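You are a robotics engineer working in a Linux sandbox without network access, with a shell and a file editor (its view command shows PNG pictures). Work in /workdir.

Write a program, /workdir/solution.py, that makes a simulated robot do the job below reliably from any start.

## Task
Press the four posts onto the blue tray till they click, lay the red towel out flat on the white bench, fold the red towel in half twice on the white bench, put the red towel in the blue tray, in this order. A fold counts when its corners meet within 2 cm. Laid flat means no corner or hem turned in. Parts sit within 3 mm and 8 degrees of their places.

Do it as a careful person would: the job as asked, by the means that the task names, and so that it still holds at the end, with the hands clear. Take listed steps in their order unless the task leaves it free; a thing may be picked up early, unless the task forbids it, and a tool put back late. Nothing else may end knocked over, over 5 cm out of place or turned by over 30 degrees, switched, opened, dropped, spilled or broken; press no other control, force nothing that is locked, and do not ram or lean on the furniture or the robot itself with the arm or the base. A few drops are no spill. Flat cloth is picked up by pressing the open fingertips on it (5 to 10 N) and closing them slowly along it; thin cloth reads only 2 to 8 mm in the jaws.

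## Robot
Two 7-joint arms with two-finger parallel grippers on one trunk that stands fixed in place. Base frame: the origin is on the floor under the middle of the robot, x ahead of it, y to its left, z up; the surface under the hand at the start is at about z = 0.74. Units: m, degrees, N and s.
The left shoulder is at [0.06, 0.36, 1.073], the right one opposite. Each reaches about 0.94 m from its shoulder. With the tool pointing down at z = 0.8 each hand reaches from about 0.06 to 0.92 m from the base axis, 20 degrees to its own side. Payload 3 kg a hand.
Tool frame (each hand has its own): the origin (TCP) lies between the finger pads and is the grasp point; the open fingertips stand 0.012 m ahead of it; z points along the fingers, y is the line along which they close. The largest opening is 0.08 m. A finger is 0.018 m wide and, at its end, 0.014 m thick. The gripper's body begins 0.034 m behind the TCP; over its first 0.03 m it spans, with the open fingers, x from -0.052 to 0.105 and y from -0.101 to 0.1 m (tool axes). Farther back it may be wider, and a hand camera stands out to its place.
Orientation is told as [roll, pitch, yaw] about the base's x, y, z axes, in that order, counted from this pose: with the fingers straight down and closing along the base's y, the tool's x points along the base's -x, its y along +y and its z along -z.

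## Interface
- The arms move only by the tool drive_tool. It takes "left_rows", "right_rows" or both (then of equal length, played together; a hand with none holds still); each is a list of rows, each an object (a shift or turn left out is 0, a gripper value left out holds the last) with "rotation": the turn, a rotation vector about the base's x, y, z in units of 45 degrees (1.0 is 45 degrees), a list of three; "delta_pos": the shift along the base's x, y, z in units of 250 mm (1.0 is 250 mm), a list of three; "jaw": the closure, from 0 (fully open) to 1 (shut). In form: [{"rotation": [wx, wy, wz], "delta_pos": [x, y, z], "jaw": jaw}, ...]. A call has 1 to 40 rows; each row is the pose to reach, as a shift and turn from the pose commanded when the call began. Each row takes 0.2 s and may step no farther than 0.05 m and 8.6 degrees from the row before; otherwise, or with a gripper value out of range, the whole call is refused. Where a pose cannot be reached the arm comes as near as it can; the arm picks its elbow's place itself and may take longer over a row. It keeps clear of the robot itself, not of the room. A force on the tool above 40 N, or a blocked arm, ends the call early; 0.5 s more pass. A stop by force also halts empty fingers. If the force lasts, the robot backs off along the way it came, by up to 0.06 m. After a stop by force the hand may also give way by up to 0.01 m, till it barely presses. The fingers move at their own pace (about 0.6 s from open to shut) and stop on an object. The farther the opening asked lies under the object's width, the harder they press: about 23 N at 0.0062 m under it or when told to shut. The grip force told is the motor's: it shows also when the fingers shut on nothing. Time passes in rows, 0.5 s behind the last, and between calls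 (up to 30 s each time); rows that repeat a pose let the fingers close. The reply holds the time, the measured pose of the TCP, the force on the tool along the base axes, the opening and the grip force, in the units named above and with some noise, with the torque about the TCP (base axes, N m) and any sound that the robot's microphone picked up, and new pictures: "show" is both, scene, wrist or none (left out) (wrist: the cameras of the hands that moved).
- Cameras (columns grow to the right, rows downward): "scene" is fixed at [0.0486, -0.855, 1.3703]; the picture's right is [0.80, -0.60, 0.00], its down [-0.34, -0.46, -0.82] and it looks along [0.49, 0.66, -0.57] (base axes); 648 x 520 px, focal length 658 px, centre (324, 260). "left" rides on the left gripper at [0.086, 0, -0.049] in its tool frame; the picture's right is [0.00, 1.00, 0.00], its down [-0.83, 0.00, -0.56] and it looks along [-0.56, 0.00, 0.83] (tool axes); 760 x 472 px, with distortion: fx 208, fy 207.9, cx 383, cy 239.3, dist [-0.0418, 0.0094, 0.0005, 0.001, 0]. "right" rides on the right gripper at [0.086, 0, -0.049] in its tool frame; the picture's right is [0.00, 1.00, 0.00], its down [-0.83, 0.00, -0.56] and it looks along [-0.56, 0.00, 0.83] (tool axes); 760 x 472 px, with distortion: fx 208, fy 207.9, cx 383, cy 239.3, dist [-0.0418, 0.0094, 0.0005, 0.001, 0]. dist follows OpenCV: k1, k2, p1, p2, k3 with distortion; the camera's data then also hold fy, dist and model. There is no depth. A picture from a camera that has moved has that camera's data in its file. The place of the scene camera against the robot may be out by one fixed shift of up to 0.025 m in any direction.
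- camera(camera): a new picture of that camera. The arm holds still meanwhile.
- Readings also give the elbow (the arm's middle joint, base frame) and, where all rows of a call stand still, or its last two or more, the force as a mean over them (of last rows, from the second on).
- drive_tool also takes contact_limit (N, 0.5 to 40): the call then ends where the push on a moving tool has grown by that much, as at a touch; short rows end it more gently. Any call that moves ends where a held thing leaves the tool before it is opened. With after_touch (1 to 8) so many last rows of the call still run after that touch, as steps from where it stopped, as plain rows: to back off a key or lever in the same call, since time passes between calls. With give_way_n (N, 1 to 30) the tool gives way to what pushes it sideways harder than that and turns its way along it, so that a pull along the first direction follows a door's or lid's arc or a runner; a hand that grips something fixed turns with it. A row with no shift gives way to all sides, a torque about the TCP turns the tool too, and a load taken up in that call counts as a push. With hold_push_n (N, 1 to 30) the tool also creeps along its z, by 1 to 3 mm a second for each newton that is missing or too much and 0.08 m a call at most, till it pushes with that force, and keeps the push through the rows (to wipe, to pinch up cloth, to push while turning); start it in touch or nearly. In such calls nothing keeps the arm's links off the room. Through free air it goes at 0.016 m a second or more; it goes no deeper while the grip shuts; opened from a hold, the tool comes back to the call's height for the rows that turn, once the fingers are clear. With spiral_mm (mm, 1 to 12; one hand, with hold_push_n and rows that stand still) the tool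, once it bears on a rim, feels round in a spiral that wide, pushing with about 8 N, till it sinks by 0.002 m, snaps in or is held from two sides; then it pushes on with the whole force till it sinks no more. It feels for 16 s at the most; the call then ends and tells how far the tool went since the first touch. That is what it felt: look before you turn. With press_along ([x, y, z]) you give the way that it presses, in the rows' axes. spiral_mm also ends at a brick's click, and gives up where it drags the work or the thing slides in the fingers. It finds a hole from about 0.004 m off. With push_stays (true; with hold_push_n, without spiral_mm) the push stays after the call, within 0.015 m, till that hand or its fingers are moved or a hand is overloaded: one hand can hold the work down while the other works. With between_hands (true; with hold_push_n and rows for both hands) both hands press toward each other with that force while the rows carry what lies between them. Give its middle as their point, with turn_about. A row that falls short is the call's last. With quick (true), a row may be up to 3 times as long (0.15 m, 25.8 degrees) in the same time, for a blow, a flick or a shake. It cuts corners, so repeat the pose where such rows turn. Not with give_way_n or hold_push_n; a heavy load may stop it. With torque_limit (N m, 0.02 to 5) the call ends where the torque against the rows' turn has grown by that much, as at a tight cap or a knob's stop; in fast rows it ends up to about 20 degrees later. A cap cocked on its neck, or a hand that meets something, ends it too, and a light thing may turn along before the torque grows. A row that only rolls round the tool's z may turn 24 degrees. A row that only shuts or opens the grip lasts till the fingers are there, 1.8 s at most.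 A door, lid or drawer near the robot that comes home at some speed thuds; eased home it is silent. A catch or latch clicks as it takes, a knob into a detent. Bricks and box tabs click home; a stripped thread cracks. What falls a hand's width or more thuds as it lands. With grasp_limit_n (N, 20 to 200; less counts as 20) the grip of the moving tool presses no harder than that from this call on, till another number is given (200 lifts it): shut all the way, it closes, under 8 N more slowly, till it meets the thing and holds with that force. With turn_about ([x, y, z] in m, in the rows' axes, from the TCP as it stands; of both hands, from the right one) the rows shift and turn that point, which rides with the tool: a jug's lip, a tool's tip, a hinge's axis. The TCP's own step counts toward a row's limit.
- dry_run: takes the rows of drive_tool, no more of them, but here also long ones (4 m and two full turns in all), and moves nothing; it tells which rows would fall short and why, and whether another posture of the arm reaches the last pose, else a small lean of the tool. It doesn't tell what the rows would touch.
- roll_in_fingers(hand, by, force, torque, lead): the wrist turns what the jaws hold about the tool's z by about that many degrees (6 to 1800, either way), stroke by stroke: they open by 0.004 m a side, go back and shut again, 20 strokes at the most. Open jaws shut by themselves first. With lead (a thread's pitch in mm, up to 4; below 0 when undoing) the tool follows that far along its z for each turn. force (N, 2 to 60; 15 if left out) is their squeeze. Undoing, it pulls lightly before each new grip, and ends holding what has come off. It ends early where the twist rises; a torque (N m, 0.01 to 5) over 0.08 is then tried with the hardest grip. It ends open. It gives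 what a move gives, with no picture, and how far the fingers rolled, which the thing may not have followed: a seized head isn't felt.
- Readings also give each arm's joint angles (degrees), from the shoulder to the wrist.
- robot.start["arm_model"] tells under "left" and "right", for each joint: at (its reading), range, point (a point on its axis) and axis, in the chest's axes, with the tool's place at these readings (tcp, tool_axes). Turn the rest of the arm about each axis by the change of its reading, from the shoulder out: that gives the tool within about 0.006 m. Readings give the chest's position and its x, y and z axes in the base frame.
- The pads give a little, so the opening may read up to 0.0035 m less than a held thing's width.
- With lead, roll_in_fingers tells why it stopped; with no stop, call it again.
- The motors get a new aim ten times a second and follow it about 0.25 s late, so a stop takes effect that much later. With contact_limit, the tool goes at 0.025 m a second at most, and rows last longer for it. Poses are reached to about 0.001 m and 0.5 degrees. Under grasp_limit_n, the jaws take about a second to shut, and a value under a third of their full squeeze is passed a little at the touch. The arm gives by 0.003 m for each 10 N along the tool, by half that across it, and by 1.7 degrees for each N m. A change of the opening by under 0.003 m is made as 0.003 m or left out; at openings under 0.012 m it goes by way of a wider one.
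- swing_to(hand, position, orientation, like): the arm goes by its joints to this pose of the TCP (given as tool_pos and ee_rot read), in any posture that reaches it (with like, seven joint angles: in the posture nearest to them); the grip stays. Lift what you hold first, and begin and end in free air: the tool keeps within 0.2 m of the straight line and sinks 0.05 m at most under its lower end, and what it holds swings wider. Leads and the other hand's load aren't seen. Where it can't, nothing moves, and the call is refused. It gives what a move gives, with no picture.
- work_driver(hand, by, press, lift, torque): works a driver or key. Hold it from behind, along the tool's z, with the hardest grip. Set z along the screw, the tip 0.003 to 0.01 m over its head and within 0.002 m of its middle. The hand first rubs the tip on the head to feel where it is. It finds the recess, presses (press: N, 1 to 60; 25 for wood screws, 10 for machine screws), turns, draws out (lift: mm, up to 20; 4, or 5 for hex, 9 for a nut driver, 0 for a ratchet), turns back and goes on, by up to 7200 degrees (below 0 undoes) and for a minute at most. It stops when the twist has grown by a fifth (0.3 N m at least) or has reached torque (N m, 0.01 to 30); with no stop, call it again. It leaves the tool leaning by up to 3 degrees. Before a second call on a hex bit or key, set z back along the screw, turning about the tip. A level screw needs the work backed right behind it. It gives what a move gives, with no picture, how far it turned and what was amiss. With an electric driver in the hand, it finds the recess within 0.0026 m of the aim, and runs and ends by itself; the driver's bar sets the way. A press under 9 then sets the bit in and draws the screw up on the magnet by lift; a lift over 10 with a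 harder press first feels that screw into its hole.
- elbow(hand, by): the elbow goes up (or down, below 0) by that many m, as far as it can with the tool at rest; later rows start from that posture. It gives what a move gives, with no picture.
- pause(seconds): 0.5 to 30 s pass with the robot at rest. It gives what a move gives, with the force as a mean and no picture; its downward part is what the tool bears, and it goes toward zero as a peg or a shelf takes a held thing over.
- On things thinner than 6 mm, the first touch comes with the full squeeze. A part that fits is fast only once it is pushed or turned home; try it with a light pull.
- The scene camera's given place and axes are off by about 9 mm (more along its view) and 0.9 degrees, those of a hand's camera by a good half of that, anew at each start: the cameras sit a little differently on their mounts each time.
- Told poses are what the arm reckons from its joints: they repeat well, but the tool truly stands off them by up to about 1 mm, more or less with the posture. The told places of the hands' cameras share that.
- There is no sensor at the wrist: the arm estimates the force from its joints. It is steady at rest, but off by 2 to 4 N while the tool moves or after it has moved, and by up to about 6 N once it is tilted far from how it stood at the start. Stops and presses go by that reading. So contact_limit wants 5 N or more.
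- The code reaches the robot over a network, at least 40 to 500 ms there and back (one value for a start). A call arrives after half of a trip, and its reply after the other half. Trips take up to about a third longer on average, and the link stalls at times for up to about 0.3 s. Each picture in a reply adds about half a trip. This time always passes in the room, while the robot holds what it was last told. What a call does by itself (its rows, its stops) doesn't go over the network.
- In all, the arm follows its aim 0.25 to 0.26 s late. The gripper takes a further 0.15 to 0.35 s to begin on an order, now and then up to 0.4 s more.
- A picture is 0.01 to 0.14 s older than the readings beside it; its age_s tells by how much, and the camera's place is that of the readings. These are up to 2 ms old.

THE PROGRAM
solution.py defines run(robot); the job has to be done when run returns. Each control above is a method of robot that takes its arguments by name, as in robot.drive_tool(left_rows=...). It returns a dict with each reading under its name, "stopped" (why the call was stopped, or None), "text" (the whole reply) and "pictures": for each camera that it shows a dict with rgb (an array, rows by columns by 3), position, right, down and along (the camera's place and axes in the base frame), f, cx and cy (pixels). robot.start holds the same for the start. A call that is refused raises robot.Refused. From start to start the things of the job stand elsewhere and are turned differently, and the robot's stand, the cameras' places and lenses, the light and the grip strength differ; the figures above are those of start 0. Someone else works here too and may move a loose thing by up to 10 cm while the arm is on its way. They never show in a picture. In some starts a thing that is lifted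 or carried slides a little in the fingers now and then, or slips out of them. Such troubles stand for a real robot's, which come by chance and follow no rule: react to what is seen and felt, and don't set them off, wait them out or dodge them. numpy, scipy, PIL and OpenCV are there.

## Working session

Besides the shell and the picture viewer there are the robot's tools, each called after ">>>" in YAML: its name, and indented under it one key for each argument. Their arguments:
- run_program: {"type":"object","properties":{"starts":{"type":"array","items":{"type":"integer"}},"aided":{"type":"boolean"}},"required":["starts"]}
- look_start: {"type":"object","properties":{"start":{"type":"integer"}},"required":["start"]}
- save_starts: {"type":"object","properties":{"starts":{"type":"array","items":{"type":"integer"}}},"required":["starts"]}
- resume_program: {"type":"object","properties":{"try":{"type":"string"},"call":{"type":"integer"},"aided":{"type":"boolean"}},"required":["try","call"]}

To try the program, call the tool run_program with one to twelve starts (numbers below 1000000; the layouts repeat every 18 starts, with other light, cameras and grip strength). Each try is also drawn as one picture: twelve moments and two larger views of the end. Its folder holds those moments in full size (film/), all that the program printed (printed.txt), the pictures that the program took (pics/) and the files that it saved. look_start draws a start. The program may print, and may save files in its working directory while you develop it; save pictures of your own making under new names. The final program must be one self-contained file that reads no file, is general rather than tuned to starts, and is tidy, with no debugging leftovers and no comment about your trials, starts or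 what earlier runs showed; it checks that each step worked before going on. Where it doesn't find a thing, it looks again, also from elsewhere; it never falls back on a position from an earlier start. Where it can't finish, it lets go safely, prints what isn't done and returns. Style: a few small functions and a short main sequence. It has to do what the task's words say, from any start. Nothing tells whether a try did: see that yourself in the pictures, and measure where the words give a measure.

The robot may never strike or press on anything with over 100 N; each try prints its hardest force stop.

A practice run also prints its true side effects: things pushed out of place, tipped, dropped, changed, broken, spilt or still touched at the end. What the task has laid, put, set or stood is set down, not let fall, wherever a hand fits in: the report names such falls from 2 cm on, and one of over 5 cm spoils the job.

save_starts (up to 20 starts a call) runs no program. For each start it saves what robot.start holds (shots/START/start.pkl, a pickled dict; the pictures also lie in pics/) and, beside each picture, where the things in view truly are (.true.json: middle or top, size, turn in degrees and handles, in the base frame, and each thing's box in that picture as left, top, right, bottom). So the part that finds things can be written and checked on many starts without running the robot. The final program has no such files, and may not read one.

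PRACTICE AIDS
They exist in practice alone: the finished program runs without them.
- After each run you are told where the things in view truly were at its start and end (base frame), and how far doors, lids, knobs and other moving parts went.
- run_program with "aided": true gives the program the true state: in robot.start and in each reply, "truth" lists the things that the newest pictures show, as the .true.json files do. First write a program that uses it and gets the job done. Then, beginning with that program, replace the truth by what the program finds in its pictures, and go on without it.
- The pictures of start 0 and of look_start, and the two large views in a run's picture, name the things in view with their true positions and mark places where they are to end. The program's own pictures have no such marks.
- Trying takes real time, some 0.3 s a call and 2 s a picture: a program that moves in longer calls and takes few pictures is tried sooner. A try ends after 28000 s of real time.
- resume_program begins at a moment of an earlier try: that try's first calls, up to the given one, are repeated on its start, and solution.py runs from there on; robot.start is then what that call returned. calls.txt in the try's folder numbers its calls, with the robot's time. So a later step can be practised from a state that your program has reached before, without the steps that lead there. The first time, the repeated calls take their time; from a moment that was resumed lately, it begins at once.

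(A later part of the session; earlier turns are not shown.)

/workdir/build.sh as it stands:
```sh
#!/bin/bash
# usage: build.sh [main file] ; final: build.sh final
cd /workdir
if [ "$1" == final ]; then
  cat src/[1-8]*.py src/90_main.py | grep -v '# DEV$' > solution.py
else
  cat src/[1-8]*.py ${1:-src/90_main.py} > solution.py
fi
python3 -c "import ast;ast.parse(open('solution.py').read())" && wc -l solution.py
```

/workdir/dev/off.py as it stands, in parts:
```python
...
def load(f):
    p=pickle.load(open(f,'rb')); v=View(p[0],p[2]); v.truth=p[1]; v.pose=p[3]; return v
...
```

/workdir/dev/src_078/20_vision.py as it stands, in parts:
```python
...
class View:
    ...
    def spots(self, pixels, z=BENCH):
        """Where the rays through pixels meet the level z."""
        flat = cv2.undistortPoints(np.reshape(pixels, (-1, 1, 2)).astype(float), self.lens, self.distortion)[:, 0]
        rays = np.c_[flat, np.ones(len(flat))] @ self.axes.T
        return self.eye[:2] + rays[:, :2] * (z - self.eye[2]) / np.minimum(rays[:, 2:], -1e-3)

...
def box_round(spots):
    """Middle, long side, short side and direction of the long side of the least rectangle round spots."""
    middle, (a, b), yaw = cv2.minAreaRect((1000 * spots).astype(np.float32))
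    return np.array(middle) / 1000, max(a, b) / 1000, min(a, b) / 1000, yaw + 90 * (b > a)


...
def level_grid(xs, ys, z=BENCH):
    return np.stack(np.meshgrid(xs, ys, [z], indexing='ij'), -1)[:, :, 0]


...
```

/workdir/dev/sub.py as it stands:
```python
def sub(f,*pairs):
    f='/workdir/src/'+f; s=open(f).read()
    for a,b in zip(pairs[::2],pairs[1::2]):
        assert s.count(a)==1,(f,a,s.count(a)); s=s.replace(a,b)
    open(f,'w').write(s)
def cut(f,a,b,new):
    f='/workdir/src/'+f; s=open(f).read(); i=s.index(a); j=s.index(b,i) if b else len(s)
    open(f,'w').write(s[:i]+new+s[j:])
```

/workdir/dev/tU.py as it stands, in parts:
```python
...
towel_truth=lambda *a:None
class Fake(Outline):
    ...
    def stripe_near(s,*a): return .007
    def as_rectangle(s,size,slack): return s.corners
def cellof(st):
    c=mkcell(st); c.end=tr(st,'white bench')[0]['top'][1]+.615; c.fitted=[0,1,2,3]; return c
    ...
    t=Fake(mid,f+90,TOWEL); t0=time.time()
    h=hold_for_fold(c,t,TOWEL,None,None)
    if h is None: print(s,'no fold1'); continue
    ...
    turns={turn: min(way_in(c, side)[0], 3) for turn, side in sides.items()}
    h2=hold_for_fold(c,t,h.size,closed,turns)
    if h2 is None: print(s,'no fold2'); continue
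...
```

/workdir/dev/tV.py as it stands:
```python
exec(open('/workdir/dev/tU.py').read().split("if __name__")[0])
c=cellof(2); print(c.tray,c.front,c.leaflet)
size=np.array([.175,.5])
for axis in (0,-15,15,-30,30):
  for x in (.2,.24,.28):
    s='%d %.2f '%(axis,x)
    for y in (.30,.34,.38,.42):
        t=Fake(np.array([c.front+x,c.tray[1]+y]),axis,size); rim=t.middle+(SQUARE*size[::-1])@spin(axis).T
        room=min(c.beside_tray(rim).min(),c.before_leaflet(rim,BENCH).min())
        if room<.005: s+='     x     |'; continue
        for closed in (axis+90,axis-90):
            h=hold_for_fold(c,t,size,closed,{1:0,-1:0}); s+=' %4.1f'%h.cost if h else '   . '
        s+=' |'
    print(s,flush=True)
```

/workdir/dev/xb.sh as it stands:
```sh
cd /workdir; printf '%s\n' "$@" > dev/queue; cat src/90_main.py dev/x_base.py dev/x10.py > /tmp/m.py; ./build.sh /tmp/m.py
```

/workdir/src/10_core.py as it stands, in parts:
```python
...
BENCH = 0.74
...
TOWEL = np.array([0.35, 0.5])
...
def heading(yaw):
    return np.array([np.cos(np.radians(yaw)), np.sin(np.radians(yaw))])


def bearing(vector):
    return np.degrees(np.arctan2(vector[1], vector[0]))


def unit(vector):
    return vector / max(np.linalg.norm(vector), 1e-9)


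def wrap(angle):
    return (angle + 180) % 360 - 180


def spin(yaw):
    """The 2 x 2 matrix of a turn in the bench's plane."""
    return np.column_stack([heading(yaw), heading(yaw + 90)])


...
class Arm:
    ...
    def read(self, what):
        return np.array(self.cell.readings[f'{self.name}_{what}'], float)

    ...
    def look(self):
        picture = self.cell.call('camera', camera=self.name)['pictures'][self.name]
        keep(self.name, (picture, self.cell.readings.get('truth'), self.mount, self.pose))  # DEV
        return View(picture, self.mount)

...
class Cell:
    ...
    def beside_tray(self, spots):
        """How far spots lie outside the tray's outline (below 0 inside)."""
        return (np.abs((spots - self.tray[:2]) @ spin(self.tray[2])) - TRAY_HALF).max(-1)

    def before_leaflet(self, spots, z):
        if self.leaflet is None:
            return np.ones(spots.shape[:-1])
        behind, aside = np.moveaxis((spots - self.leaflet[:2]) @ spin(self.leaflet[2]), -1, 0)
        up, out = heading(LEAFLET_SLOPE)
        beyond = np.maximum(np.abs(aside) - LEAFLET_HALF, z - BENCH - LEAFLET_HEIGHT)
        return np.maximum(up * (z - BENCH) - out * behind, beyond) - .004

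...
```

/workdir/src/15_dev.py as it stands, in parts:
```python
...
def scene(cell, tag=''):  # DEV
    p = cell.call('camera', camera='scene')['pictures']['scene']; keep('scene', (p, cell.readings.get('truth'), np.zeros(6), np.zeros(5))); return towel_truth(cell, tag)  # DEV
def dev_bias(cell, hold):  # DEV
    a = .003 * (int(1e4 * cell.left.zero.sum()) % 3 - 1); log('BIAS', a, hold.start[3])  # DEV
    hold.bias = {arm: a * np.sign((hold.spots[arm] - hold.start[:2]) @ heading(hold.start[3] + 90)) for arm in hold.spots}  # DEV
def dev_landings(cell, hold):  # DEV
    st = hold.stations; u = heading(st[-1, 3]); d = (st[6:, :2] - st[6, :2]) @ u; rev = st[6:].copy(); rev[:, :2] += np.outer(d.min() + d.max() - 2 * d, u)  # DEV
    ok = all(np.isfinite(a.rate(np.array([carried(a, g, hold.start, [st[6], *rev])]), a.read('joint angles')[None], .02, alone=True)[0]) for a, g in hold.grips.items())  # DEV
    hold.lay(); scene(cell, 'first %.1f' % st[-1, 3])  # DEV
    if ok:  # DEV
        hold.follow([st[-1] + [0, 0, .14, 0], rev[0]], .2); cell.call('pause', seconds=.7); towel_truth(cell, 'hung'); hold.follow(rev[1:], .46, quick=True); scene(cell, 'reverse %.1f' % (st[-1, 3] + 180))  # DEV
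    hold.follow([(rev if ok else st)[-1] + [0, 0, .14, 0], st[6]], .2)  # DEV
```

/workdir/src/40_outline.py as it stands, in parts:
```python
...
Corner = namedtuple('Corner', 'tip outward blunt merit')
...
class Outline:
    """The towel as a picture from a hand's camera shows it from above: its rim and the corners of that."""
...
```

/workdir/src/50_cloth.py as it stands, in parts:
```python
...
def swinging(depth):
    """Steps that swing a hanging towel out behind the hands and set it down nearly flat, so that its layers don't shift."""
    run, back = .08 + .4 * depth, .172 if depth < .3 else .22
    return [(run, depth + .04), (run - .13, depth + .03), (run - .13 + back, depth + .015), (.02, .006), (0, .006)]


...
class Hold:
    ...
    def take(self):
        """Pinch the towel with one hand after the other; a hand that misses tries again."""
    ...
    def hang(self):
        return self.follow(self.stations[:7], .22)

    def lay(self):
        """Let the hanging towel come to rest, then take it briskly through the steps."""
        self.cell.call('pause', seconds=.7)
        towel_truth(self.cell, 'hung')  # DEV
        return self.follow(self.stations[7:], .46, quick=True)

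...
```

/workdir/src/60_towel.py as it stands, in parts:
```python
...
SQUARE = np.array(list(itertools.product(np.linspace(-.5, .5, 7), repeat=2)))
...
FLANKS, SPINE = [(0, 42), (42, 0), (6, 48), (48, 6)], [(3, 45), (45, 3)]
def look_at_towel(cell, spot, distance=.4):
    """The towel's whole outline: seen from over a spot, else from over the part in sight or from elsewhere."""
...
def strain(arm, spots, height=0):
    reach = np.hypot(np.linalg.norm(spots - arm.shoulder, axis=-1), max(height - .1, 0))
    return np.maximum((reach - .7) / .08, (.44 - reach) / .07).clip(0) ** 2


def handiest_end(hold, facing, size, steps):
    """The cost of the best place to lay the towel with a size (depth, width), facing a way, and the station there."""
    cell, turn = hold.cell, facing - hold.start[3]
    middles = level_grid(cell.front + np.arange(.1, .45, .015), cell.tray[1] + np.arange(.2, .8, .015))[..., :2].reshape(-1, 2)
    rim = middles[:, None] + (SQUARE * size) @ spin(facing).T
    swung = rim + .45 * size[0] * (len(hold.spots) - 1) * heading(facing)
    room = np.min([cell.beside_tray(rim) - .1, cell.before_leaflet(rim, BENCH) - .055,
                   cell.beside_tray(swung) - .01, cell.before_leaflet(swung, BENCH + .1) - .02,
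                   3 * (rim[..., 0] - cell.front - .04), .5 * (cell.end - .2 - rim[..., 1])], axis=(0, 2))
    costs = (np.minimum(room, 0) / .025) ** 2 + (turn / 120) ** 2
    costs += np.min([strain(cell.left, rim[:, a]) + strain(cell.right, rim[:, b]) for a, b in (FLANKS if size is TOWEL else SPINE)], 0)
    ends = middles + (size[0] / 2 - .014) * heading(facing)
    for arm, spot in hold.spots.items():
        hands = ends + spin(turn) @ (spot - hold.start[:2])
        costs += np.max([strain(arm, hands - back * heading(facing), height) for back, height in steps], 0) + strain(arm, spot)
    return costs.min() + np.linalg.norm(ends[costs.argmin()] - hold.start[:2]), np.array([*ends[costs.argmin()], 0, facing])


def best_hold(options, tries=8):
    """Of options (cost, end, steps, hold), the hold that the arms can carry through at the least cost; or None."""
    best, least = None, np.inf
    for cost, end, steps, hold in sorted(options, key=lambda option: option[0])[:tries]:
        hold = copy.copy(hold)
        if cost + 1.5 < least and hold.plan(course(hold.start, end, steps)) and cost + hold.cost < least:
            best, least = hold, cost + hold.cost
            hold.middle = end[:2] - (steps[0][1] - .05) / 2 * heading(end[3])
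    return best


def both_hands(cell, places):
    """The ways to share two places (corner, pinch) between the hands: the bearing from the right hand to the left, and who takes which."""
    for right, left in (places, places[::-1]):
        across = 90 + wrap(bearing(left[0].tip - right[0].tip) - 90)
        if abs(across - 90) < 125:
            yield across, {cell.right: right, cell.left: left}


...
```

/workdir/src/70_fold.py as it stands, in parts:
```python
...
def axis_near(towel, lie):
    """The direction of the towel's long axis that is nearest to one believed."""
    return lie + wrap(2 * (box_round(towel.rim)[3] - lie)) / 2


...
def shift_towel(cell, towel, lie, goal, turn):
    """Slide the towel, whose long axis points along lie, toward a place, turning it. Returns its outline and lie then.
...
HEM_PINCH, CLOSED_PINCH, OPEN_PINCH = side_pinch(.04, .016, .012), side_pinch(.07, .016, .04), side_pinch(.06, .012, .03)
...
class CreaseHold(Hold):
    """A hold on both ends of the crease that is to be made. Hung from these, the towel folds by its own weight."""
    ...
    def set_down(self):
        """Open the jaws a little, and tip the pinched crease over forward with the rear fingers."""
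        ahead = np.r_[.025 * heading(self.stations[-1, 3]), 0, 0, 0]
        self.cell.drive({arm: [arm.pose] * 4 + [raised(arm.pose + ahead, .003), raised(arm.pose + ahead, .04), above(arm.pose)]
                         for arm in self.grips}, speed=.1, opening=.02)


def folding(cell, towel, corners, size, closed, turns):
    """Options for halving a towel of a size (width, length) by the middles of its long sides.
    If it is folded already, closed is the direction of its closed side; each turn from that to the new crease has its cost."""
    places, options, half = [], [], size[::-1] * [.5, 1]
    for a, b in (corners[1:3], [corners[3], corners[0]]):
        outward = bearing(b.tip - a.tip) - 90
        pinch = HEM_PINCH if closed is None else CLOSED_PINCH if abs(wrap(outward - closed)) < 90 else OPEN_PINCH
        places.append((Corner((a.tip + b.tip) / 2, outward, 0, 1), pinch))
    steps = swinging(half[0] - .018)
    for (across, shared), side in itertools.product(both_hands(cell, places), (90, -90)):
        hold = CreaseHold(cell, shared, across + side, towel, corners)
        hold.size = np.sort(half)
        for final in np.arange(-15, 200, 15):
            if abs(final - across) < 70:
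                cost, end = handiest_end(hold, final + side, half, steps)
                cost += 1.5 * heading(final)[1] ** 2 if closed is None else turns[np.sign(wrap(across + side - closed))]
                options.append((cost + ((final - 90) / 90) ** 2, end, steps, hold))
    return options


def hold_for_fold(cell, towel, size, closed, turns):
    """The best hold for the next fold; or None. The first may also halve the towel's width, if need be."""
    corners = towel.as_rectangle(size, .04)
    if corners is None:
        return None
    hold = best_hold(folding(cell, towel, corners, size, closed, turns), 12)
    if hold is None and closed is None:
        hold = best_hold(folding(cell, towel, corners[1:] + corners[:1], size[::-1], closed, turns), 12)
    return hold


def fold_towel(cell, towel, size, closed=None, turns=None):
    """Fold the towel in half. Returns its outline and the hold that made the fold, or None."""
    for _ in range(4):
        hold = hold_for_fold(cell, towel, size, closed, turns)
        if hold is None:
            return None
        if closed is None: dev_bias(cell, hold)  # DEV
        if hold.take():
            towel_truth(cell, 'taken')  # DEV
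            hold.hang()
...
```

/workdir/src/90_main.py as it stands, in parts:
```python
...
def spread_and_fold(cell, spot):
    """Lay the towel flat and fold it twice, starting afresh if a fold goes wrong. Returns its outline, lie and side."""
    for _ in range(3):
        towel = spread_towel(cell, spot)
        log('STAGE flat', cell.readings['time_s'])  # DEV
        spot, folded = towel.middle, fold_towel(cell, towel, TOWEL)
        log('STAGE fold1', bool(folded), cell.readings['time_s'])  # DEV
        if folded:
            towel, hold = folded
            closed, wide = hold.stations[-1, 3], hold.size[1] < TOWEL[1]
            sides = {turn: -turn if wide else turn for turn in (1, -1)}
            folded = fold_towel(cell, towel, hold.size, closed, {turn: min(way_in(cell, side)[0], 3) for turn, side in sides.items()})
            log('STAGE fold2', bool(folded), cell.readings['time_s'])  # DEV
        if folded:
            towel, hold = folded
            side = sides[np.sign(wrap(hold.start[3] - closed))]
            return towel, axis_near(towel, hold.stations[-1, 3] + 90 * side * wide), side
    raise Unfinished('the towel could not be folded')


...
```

```bash
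cd /workdir; cat > /tmp/e.py <<'E'
exec(open('/workdir/dev/sub.py').read())
cut('src/60_towel.py','def handiest_end','def best_hold','''def placing(cell, facing, size, run=0):
    """Places for the middle of a towel with a size (depth, width) that faces a way, and what each costs in room and reach.
    It is to have a free run ahead of it."""
    middles = level_grid(cell.front + np.arange(.1, .45, .015), cell.tray[1] + np.arange(.2, .8, .015))[..., :2].reshape(-1, 2)
    rim = middles[:, None] + (SQUARE * size) @ spin(facing).T
    swung = rim + run * heading(facing)
    room = np.min([cell.beside_tray(rim) - .1, cell.before_leaflet(rim, BENCH) - .055,
                   cell.beside_tray(swung) - .01, cell.before_leaflet(swung, BENCH + .1) - .02,
                   3 * (rim[..., 0] - cell.front - .04), .5 * (cell.end - .2 - rim[..., 1])], axis=(0, 2))
    reach = [strain(cell.left, rim[:, a]) + strain(cell.right, rim[:, b]) for a, b in (FLANKS if size is TOWEL else SPINE)]
    return middles, (np.minimum(room, 0) / .025) ** 2 + np.min(reach, 0)


def handiest_end(hold, facing, size, steps):
    """The cost of the best place at which a hold can lay the towel, facing a way, and the station there."""
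    middles, costs = placing(hold.cell, facing, size, .45 * size[0] * (len(hold.spots) - 1))
    ends, turn = middles + (size[0] / 2 - .014) * heading(facing), facing - hold.start[3]
    for arm, spot in hold.spots.items():
        hands = ends + spin(turn) @ (spot - hold.start[:2])
        costs += np.max([strain(arm, hands - back * heading(facing), height) for back, height in steps], 0) + strain(arm, spot)
    end = ends[costs.argmin()]
    return costs.min() + (turn / 120) ** 2 + np.linalg.norm(end - hold.start[:2]), np.array([*end, 0, facing])


''')
cut('src/70_fold.py','def folding','ZZZZ','') if False else None
s=open('src/70_fold.py').read()
s=s[:s.index('def folding')]+'''def folding(cell, towel, corners, size, closed, turns):
    """Options for halving a towel of a size (width, length) by the middles of its long sides.
    If it is folded already, closed is the direction of its closed side; each turn from that to the new crease has its cost."""
    places, options, half = [], [], size[::-1] * [.5, 1]
    for a, b in (corners[1:3], [corners[3], corners[0]]):
        outward = bearing(b.tip - a.tip) - 90
        pinch = HEM_PINCH if closed is None else CLOSED_PINCH if abs(wrap(outward - closed)) < 90 else OPEN_PINCH
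        places.append((Corner((a.tip + b.tip) / 2, outward, 0, 1), pinch))
    steps = swinging(half[0] - .018)
    for (across, shared), side in itertools.product(both_hands(cell, places), (90, -90)):
        hold = CreaseHold(cell, shared, across + side, towel, corners)
        hold.size, hold.turn = np.sort(half), closed is not None and np.sign(wrap(across + side - closed))
        for final in np.arange(-15, 200, 15):
            if abs(final - across) < 70:
                cost, end = handiest_end(hold, final + side, half, steps)
                cost += 5 * heading(final)[1] ** 2 if closed is None else turns[hold.turn]
                options.append((cost + ((final - 90) / 90) ** 2, end, steps, hold))
    return options


def hold_for_fold(cell, towel, corners, size, closed, turns):
    """The best hold for the next fold; or None. The first may also halve the towel's width, if need be."""
    hold = best_hold(folding(cell, towel, corners, size, closed, turns), 12)
    if hold is None and closed is None:
        hold = best_hold(folding(cell, towel, corners[1:] + corners[:1], size[::-1], closed, turns), 12)
    return hold


def bring_in_reach(cell, towel, size, closed):
    """Slide the towel to where both hands reach it better. Returns its outline and the direction of its closed side then."""
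    lie, options = box_round(towel.rim)[3] if closed is None else closed + 90, []
    for turn in [0] if closed is None else range(-75, 76, 15):
        middles, costs = placing(cell, lie - 90 + turn, size)
        options.append((costs.min() + 3 * heading(lie + turn)[1] ** 2, turn, middles[costs.argmin()]))
    _, turn, goal = min(options, key=lambda option: option[0])
    towel, lie = shift_towel(cell, towel, lie, goal, turn)
    return towel, None if closed is None else lie - 90


def fold_towel(cell, towel, size, closed=None, turns=None):
    """Fold the towel in half. Returns its outline and the hold that made the fold, or None."""
    for _ in range(5):
        corners = towel.as_rectangle(size, .04)
        if corners is None:
            return None
        hold = hold_for_fold(cell, towel, corners, size, closed, turns)
        if hold and closed is None: dev_bias(cell, hold)  # DEV
        if hold is None:
            towel, closed = bring_in_reach(cell, towel, size, closed)
        elif hold.take():
            towel_truth(cell, 'taken')  # DEV
            hold.hang()
            if closed is not None: dev_landings(cell, hold)  # DEV
            held = hold.lay()
            scene(cell, 'laid %.1f' % hold.stations[-1, 3])  # DEV
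            hold.set_down()
            for a in hold.grips: a.look()  # DEV
            towel = look_at_towel(cell, hold.middle, .33)
            return (towel, hold) if held and towel.as_rectangle(hold.size, .03) else None
        else:
            towel = look_at_towel(cell, towel.middle)
    return None


'''
open('src/70_fold.py','w').write(s)
sub('src/90_main.py','''            side = sides[np.sign(wrap(hold.start[3] - closed))]
            return towel, axis_near(towel, hold.stations[-1, 3] + 90 * side * wide), side''','''            return towel, axis_near(towel, hold.stations[-1, 3] + 90 * sides[hold.turn] * wide), sides[hold.turn]''')
E
python3 /tmp/e.py; ./build.sh
sed -i 's/hold_for_fold(c,t,TOWEL,None,None)/hold_for_fold(c,t,t.corners,TOWEL,None,None)/; s/h2=hold_for_fold(c,t,h.size,closed,turns)/h2=hold_for_fold(c,t,t.corners,h.size,closed,turns)\n    if h2 is None:\n        shift_towel=lambda cell,towel,lie,goal,turn:(Fake(goal,lie+turn,h.size),lie+turn)\n        t,closed=bring_in_reach(c,t,h.size,closed); s+=" SLID (%.2f %.2f) %d"%(t.middle[0]-c.front,t.middle[1]-c.tray[1],closed); h2=hold_for_fold(c,t,t.corners,h.size,closed,turns)/' dev/tU.py
(python3 dev/tU.py 0 1 2 3 4 5 6 7 8 > /tmp/a.txt 2>&1 &) ; timeout 550 python3 dev/tU.py 9 10 11 12 13 14 15 16 17 > /tmp/b.txt 2>&1; sleep 15; cat /tmp/a.txt /tmp/b.txt
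```

```text
1678 solution.py
Traceback (most recent call last):
  File "/workdir/dev/tU.py", line 23, in <module>
    h=hold_for_fold(c,t,t.corners,TOWEL,None,None)
TypeError: hold_for_fold() takes 5 positional arguments but 6 were given
Traceback (most recent call last):
  File "/workdir/dev/tU.py", line 23, in <module>
    h=hold_for_fold(c,t,t.corners,TOWEL,None,None)
TypeError: hold_for_fold() takes 5 positional arguments but 6 were givenTraceback (most recent call last):
  File "/tmp/e.py", line 2, in <module>
    cut('src/60_towel.py','def handiest_end','def best_hold','''def placing(cell, facing, size, run=0):
    ~~~^^^^^^^^^^^^^^^^^^^^^^^^^^^^^^^^^^^^^^^^^^^^^^^^^^^^^^^^^^^^^^^^^^^^^^^^^^^^^^^^^^^^^^^^^^^^^^^^
        """Places for the middle of a towel with a size (depth, width) that faces a way, and what each costs in room and reach.
        ^^^^^^^^^^^^^^^^^^^^^^^^^^^^^^^^^^^^^^^^^^^^^^^^^^^^^^^^^^^^^^^^^^^^^^^^^^^^^^^^^^^^^^^^^^^^^^^^^^^^^^^^^^^^^^^^^^^^^^^
    ...<21 lines>...
    
    
    ''')
    ^^^^
  File "<string>", line 7, in cut
FileNotFoundError: [Errno 2] No such file or directory: '/workdir/src/src/60_towel.py'
```

```bash
cd /workdir; cat dev/sub.py; sed -i "s#cut('src/#cut('#; s#sub('src/#sub('#" /tmp/e.py; python3 /tmp/e.py && ./build.sh
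(python3 dev/tU.py 0 1 2 3 4 5 6 7 8 > /tmp/a.txt 2>&1 &) ; timeout 550 python3 dev/tU.py 9 10 11 12 13 14 15 16 17 > /tmp/b.txt 2>&1; sleep 15; cat /tmp/a.txt /tmp/b.txt
```

```text
def sub(f,*pairs):
    f='/workdir/src/'+f; s=open(f).read()
    for a,b in zip(pairs[::2],pairs[1::2]):
        assert s.count(a)==1,(f,a,s.count(a)); s=s.replace(a,b)
    open(f,'w').write(s)
def cut(f,a,b,new):
    f='/workdir/src/'+f; s=open(f).read(); i=s.index(a); j=s.index(b,i) if b else len(s)
    open(f,'w').write(s[:i]+new+s[j:])
1695 solution.py
 0 flat (0.28 0.62)   90 c1.3 t1| F1 n from   90 to   90 (0.24 0.55) c0.7 t1| F2 from  179 to  180 (0.25 0.41) c0.4 t1 side -1 way 0.0/0.0 slide 0.11 turn 154
 1 flat (0.22 0.53)   90 c0.7 t1| F1 n from   90 to   90 (0.22 0.40) c0.9 t1| F2 from    0 to  -15 (0.22 0.38) c0.1 t1 side 1 way 0.0/0.0 slide 0.10 turn -132
 2 flat (0.22 0.47)  270 c0.2 t1| F1 W from    0 to    0 (0.13 0.46) c0.8 t1| SLID (0.30 0.41) -60 no fold2
 3 flat (0.22 0.62)   90 c2.4 t1| F1 n from   89 to  105 (0.28 0.49) c2.8 t8| F2 from  194 to  165 (0.28 0.41) c0.2 t1 side -1 way 0.0/0.0 slide 0.17 turn 172
 4 flat (0.22 0.56)   90 c0.9 t1| F1 n from   89 to  105 (0.25 0.44) c3.3 t6| F2 from  194 to  165 (0.22 0.41) c0.4 t1 side -1 way 1.0/1.0 slide 0.16 turn 157
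 5 flat (0.22 0.59)   90 c1.4 t1| F1 n from   90 to  105 (0.28 0.47) c2.4 t7| F2 from  194 to  180 (0.30 0.37) c0.2 t1 side -1 way 0.0/0.0 slide 0.07 turn 130
 6 flat (0.22 0.61)   90 c0.5 t1| F1 n from   90 to  105 (0.25 0.49) c2.8 t5| F2 from   14 to  -15 (0.27 0.44) c0.2 t1 side 1 way 1.2/2.9 slide 0.11 turn -152
 9 flat (0.22 0.62)   90 c1.5 t1| F1 n from   90 to   90 (0.22 0.59) c1.0 t2| F2 from    0 to    0 (0.25 0.46) c0.1 t1 side 1 way 1.0/7.0 slide 0.14 turn -171
10 flat (0.20 0.52)   90 c1.5 t1| F1 n from  -90 to  -90 (0.22 0.47) c1.2 t2| F2 from  180 to  165 (0.16 0.44) c0.1 t1 side 1 way 0.7/5.4 slide 0.21 turn 34
11 flat (0.20 0.49)   90 c1.8 t1| F1 n from  -90 to  -90 (0.22 0.44) c1.2 t2| F2 from    0 to    0 (0.17 0.40) c0.1 t1 side -1 way 1.1/1.0 slide 0.15 turn -32
12 flat (0.22 0.53)   90 c0.7 t1| F1 n from   90 to  105 (0.25 0.43) c0.8 t1| F2 from   14 to    0 (0.24 0.37) c0.2 t1 side 1 way 0.0/0.0 slide 0.07 turn -136
13 flat (0.22 0.64)   90 c1.6 t1| F1 n from   89 to   90 (0.22 0.44) c1.5 t2| F2 from    0 to    0 (0.30 0.40) c0.3 t1 side 1 way 0.3/0.7 slide 0.10 turn -159
14 flat (0.20 0.62)   90 c1.3 t1| F1 n from   89 to   90 (0.22 0.52) c1.6 t2| F2 from    0 to    0 (0.17 0.41) c0.2 t1 side 1 way 1.0/1.2 slide 0.06 turn -147
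15 flat (0.21 0.55)  270 c1.2 t1| F1 n from  -90 to  -90 (0.22 0.52) c1.1 t2| F2 from    0 to    0 (0.17 0.46) c0.2 t1 side -1 way 0.4/2.7 slide 0.21 turn -8
16 flat (0.20 0.55)   90 c0.2 t1| F1 n from  -90 to  -90 (0.22 0.52) c1.3 t2| F2 from    0 to    0 (0.24 0.46) c0.1 t1 side -1 way 1.0/3.2 slide 0.14 turn -12
17 flat (0.22 0.58)   90 c0.6 t1| F1 n from   90 to   90 (0.22 0.49) c1.0 t2| F2 from  179 to  180 (0.24 0.37) c0.1 t1 side -1 way 0.0/0.0 slide 0.07 turn 136
```

```bash
cd /workdir; tail -2 /tmp/a.txt; sed -i 's/hold_for_fold(c,t,size/hold_for_fold(c,t,t.corners,size/; s/for axis in (0,-15,15,-30,30)/for axis in (-30,-45,-60,-75,-90)/; s/for x in (.2,.24,.28)/for x in (.14,.18,.22,.26)/; s/for y in (.30,.34,.38,.42)/for y in (.38,.41,.44,.47)/; s/for closed in (axis+90,axis-90)/for closed in (axis+90,)/' dev/tV.py; sed -i "s/s+=' |'/s+=' r%.2f f%.2f|'%(room,rim[:,0].min()-c.front)/" dev/tV.py; timeout 560 python3 dev/tV.py; python3 - <<'E'
import json
for t in json.load(open('/workdir/shots/2/pics/000_scene.true.json'))['things']: print(t)
E
```

```text
 7 flat (0.20 0.46)   90 c1.8 t1| F1 n from   90 to   90 (0.22 0.38) c1.4 t4| F2 from    0 to    0 (0.13 0.35) c0.1 t1 side 1 way 0.0/0.0 slide 0.13 turn -143
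 8 flat (0.20 0.46)   90 c2.0 t1| F1 n from  -90 to  -90 (0.22 0.41) c1.3 t2| F2 from    0 to    0 (0.24 0.37) c0.1 t1 side -1 way 0.0/0.0 slide 0.06 turn -31
[ 0.485  0.024 91.   ] 0.25499999999999995 [ 0.709  0.18  -7.   ]
-30 0.14   1.7 r0.05 f-0.12|  1.6 r0.06 f-0.12|  2.0 r0.06 f-0.12|  2.8 r0.07 f-0.12|
-30 0.18   1.5 r0.03 f-0.08|  1.3 r0.03 f-0.08|  1.6 r0.03 f-0.08|  2.9 r0.04 f-0.08|
-30 0.22      x     |     x     |  1.8 r0.01 f-0.04|  4.0 r0.02 f-0.04|
-30 0.26      x     |     x     |     x     |     x     |
-45 0.14   2.1 r0.02 f-0.10|  2.4 r0.05 f-0.10|  3.2 r0.08 f-0.10|   .  r0.08 f-0.10|
-45 0.18   1.6 r0.02 f-0.06|  1.6 r0.04 f-0.06|  2.5 r0.04 f-0.06|  3.2 r0.05 f-0.06|
-45 0.22      x     |  1.4 r0.01 f-0.02|  2.2 r0.01 f-0.02|   .  r0.01 f-0.02|
-45 0.26      x     |     x     |     x     |     x     |
-60 0.14      x     |   .  r0.03 f-0.06|   .  r0.06 f-0.06|   .  r0.09 f-0.06|
-60 0.18      x     |  2.6 r0.02 f-0.02|   .  r0.05 f-0.02|   .  r0.07 f-0.02|
-60 0.22      x     |  1.7 r0.02 f0.02|   .  r0.04 f0.02|   .  r0.04 f0.02|
-60 0.26      x     |     x     |     x     |     x     |
-75 0.14      x     |   .  r0.02 f-0.01|   .  r0.05 f-0.01|   .  r0.08 f-0.01|
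-75 0.18      x     |   .  r0.02 f0.03|   .  r0.05 f0.03|   .  r0.08 f0.03|
-75 0.22      x     |   .  r0.02 f0.07|   .  r0.05 f0.07|   .  r0.08 f0.07|
-75 0.26      x     |   .  r0.02 f0.11|   .  r0.04 f0.11|   .  r0.04 f0.11|
-90 0.14    .  r0.01 f0.05|   .  r0.04 f0.05|   .  r0.07 f0.05|   .  r0.10 f0.05|
-90 0.18      x     |   .  r0.03 f0.09|   .  r0.06 f0.09|   .  r0.09 f0.09|
-90 0.22      x     |   .  r0.03 f0.13|   .  r0.06 f0.13|   .  r0.09 f0.13|
-90 0.26      x     |   .  r0.03 f0.17|   .  r0.06 f0.17|   .  r0.09 f0.17|
{'name': 'blue tray', 'centre': [0.485, 0.024, 0.755], 'size': [0.25, 0.33, 0.03], 'yaw': 91.0, 'tilt': 0, 'foot_top_z': [0.74, 0.77], 'box': [380, 116, 607, 353]}
{'name': 'yellow post', 'centre': [0.635, 0.401, 0.75], 'size': [0.021, 0.021, 0.056], 'yaw': -165.0, 'tilt': 90, 'foot_top_z': [0.74, 0.761], 'box': [206, 170, 233, 206]}
{'name': 'yellow post', 'centre': [0.315, 0.223, 0.75], 'size': [0.021, 0.021, 0.056], 'yaw': 173.0, 'tilt': 90, 'foot_top_z': [0.74, 0.761], 'box': [379, 348, 399, 390]}
{'name': 'yellow post', 'centre': [0.574, 0.25, 0.75], 'size': [0.021, 0.021, 0.056], 'yaw': 171.0, 'tilt': 90, 'foot_top_z': [0.74, 0.761], 'box': [320, 184, 336, 223]}
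{'name': 'yellow post', 'centre': [0.493, 0.204, 0.75], 'size': [0.021, 0.021, 0.056], 'yaw': -68.0, 'tilt': 90, 'foot_top_z': [0.74, 0.761], 'box': [352, 233, 388, 264]}
{'name': 'red towel', 'centre': [0.571, 0.514, 0.759], 'corners': [[0.45, 0.432, 0.741], [0.681, 0.453, 0.747], [0.702, 0.624, 0.76], [0.54, 0.683, 0.743]], 'top_z': 0.809, 'own_corners': [[0.45, 0.432, 0.741], [0.533, 0.49, 0.743], [0.587, 0.521, 0.778], [0.54, 0.683, 0.743]], 'lies_open': 0.25, 'box': [44, 161, 227, 326]}
{'name': 'white bench', 'top': [0.593, 0.47, 0.74], 'size': [1.23, 0.676], 'yaw': 90.0}
{'name': 'towel tray', 'top': [0.485, 0.024, 0.745], 'size': [0.244, 0.324], 'yaw': 91.0}
{'name': 'leaflet', 'centre': [0.804, 0.18, 0.873], 'size': [0.42, 0.193, 0.265], 'yaw': -97.0, 'tilt': 0, 'foot_top_z': [0.74, 1.005], 'box': [180, 0, 489, 131]}
```

```bash
cd /workdir; cat > /tmp/e.py <<'E'
exec(open('/workdir/dev/sub.py').read())
sub('70_fold.py',"cost += 5 * heading(final)[1] ** 2 if closed is None else turns[hold.turn]","cost += 5 * heading(final)[1] ** 2 + heading(final + side)[1] if closed is None else turns[hold.turn]")
E
python3 /tmp/e.py; cat > dev/tW.py <<'E'
exec(open('/workdir/dev/tU.py').read().split("if __name__")[0])
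import re
for d in sorted(glob.glob('/workdir/runs/06[15]_*'))+sorted(glob.glob('/workdir/runs/06[7-9]_*')):
    st=int(d.split('start')[1]); c=cellof(st); n=0
    for f in sorted(glob.glob(d+'/p*_*t.pkl')):
        p=pickle.load(open(f,'rb'))
        T=[t for t in p[1] or [] if t['name']=='red towel']
        if not T or p[3][2]<1.0: continue
        C=np.array(T[0]['own_corners'])[:,:2]; D=lambda i,j:np.linalg.norm(C[i]-C[j])
        flat=D(0,2)>.595 and D(1,3)>.595; half=D(0,3)<.03 and D(1,2)<.03 and D(0,1)>.33 and D(2,3)>.33
        if not(flat or half): continue
        v=load(f); o=Outline(c,v); size=TOWEL if flat else np.array([.25,.35]); K=o.as_rectangle(size,.04)
        if K is None or o.cut.any(): continue
        mids=[(a.tip+b.tip)/2 for a,b in (K[1:3],[K[3],K[0]])]; way=bearing(mids[0]-mids[1])+90; m=np.mean(mids,0)
        s=o.stripe_near(m,way,.3); sg=np.copysign(.0075,s)
        ends=[o.stripe_near(q+.025*unit(m-q)+sg*heading(way),way,.05) for q in mids]
        print(d[-11:],f[-14:-4],'flat' if flat else 'half','s %.1f rev %.1f'%(1e3*s,1e3*o.stripe_near(m,way+180,.3)),'astray',np.round(1e3*np.array(ends),1),'mid err',np.round(1e3*(m-C.mean(0))@heading(way),1) if flat else '')
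        n+=1
        if n>3: break
E
timeout 560 python3 dev/tW.py
```

```text
061_start21 /p035_left flat s -12.7 rev 12.7 astray [-5.2 -3.8] mid err 6.2
061_start21 /p043_left half s 9.5 rev -9.5 astray [-0.   3.9] mid err 
061_start22 /p032_left flat s -11.0 rev 11.0 astray [-6.5  0.4] mid err 3.9
061_start24 /p054_left flat s -12.0 rev 12.0 astray [-4.8 -7.5] mid err 8.0
061_start24 /p062_left half s 6.9 rev -6.9 astray [ 0.7 -2.3] mid err 
061_start25 /p035_left flat s -14.3 rev 14.3 astray [-6.2 -9.1] mid err 7.7
061_start25 /p039_left flat s -10.6 rev 10.6 astray [-4.7 -0.3] mid err 4.9
061_start28 /p038_left flat s 10.2 rev -10.2 astray [ 6.8 -0.3] mid err -3.0
061_start28 /p044_left flat s 8.2 rev -8.2 astray [0.8 0.3] mid err -0.9
061_start28 /p049_left flat s 8.9 rev -8.9 astray [1.9 0.5] mid err -1.0
061_start28 /p055_left flat s 8.6 rev -8.6 astray [0.9 0.1] mid err -0.8
061_start29 /p032_left flat s 7.1 rev -7.1 astray [ 5.3 -0.5] mid err 1.2
061_start29 /p035_left flat s 6.6 rev -6.6 astray [ 4.6 -1.1] mid err 1.1
061_start29 /p040_left flat s 7.2 rev -7.2 astray [-0.2  0.4] mid err 0.9
061_start31 /p080_left flat s 2.8 rev -2.8 astray [  2.  -13.2] mid err 7.2
061_start31 /p093_left flat s 5.9 rev -5.9 astray [-0.4 -1.5] mid err 1.7
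061_start31 /p115_left half s -7.7 rev 7.7 astray [ 1.4 -1.1] mid err 
061_start32 /p032_left flat s -10.3 rev 10.3 astray [-4.2 -2.4] mid err 4.9
061_start32 /p035_left flat s -10.2 rev 10.2 astray [-4.1 -1.4] mid err 4.1
061_start32 /p052_left flat s -12.1 rev 12.1 astray [-4.2 -4.3] mid err 5.0
061_start33 /p032_left flat s 4.7 rev -4.7 astray [-3.9  1.2] mid err -3.3
061_start34 /p066_left flat s 8.4 rev -8.4 astray [1.4 1.6] mid err -0.3
061_start34 /p074_left half s -7.4 rev 7.4 astray [0.1 0.5] mid err 
65_start135 /p037_left flat s 3.0 rev -3.0 astray [-7.3 -1.7] mid err 3.4
65_start135 /p040_left flat s 4.6 rev -4.6 astray [-4.1 -1.9] mid err 4.7
065_start19 /p042_left flat s 6.3 rev -6.3 astray [-0.9 -0.1] mid err 0.7
065_start19 /p054_left half s -8.1 rev 8.1 astray [ 0.  -1.4] mid err 
065_start26 /p035_left flat s -10.8 rev 10.8 astray [-2.6 -0.1] mid err -0.8
065_start26 /p047_left half s 6.6 rev -6.6 astray [ 0.8 -3.4] mid err 
065_start30 /p044_left flat s 7.6 rev -7.6 astray [-2.   1.6] mid err -0.5
065_start30 /p053_left flat s 7.8 rev -7.8 astray [0.5 0.1] mid err -2.8
065_start36 /p077_left half s -6.0 rev 6.0 astray [0.7 1.5] mid err 
065_start46 /p042_left flat s 8.0 rev -8.0 astray [-0.5  0.9] mid err -0.4
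065_start46 /p045_left flat s 8.5 rev -8.5 astray [0.5 0.9] mid err -1.9
065_start47 /p043_left flat s 9.4 rev -9.4 astray [1.7 2.7] mid err -2.4
065_start47 /p055_left half s 8.8 rev -8.8 astray [0.2 0.7] mid err 
```

```bash
cd /workdir; cat dev/x_base.py; head -8 dev/x10.py; bash dev/xb.sh "rest, dict()"
```

```text
def truth_cell(robot, st):
    import json
    s = pickle.load(open(f'/workdir/shots/{st % 18}/start.pkl', 'rb'))
    if 'arm_model' not in robot.start:
        robot.start['arm_model'] = s['arm_model']; robot.start.setdefault('chest position', s['chest position'])
    cell = Cell(robot)
    T = {t['name']: t for c in ('scene', 'left', 'right') for t in json.load(open(f'/workdir/shots/{st % 18}/pics/000_{c}.true.json'))['things']}
    cell.tray = np.array([*T['blue tray']['centre'][:2], T['blue tray']['yaw']])
    cell.front, cell.end = T['white bench']['top'][0] - .338, T['white bench']['top'][1] + .615
    for a in (cell.left, cell.right): a.yaw = a.read('ee_rot')[2]
    return cell
def pop():
    L = open('/workdir/dev/queue').read().split('\n'); open('/workdir/dev/queue', 'w').write('\n'.join(L[1:])); log('VARIANT', L[0]); return eval(L[0])
def run(robot):
    try: experiment(robot)
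    except Exception: log(traceback.format_exc()); print('FAILED')
def setup(robot):
    cell = truth_cell(robot, 1); cell.fitted = [0, 1, 2, 3]; cell.leaflet = np.array([.825, -.185, 2])
    cell.left.mount = pickle.load(open('/workdir/runs/010_start1/p028_left.pkl', 'rb'))[2]; cell.right.mount = pickle.load(open('/workdir/runs/010_start1/p019_right.pkl', 'rb'))[2]
    return cell
def experiment(robot):
    cell = setup(robot); f, k = pop(); f(cell, **k)
def mid(cell):
    cell.call('camera', camera='scene'); towel_truth(cell); return cell.mid
def rest(cell):
    put_in_tray(cell, *spread_and_fold(cell, mid(cell))); scene(cell, 'end')
def unroll(cell, arms, way, back=.038, **k):
    roots = {a: np.array([*a.pose[:2], PINCH_Z, *a.pose[3:]]) for a in arms}
1899 solution.py
```

>>> resume_program:
  try: "011_start1"
  call: 161
  aided: true

```text
start 1: the program ran to its end; ended at 1320 s after 444 calls; force stops 11, the hardest at 40 N; side effects: drying towel is still touched; picture: runs/079_start1/film.png
truly, at the start (base frame, m): blue tray middle [0.63, -0.227, 0.755], turned 88.0 degrees; yellow post middle [0.491, 0.0, 0.75], turned -133.0 degrees; yellow post middle [0.749, 0.073, 0.75], turned 139.0 degrees; yellow post middle [0.622, 0.064, 0.75], turned -41.0 degrees; yellow post middle [0.4, -0.058, 0.75], turned 81.0 degrees; red towel middle [0.621, 0.287, 0.761], its own corners [[0.538, 0.173, 0.741], [0.605, 0.211, 0.742], [0.756, 0.262, 0.741], [0.588, 0.446, 0.741]], 24% lying open; white bench top [0.693, 0.17, 0.74], turned 90.0 degrees; towel tray top [0.63, -0.227, 0.745], turned 88.0 degrees; leaflet middle [0.914, -0.182, 0.873], turned -89.0 degrees
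truly, at the end (base frame, m): blue tray middle [0.631, -0.226, 0.755], turned 88.0 degrees; yellow post middle [0.782, -0.344, 0.784], turned -139.0 degrees; yellow post middle [0.474, -0.336, 0.784], turned 48.0 degrees; yellow post middle [0.48, -0.108, 0.784], turned 119.0 degrees; yellow post middle [0.788, -0.116, 0.784], turned 138.0 degrees; red towel middle [0.632, 0.295, 0.742], its own corners [[0.452, 0.547, 0.745], [0.759, 0.553, 0.761], [0.759, 0.046, 0.751], [0.515, 0.047, 0.751]], 88% lying open; white bench top [0.693, 0.17, 0.74], turned 90.0 degrees; towel tray top [0.631, -0.226, 0.745], turned 88.0 degrees
FAILED
```

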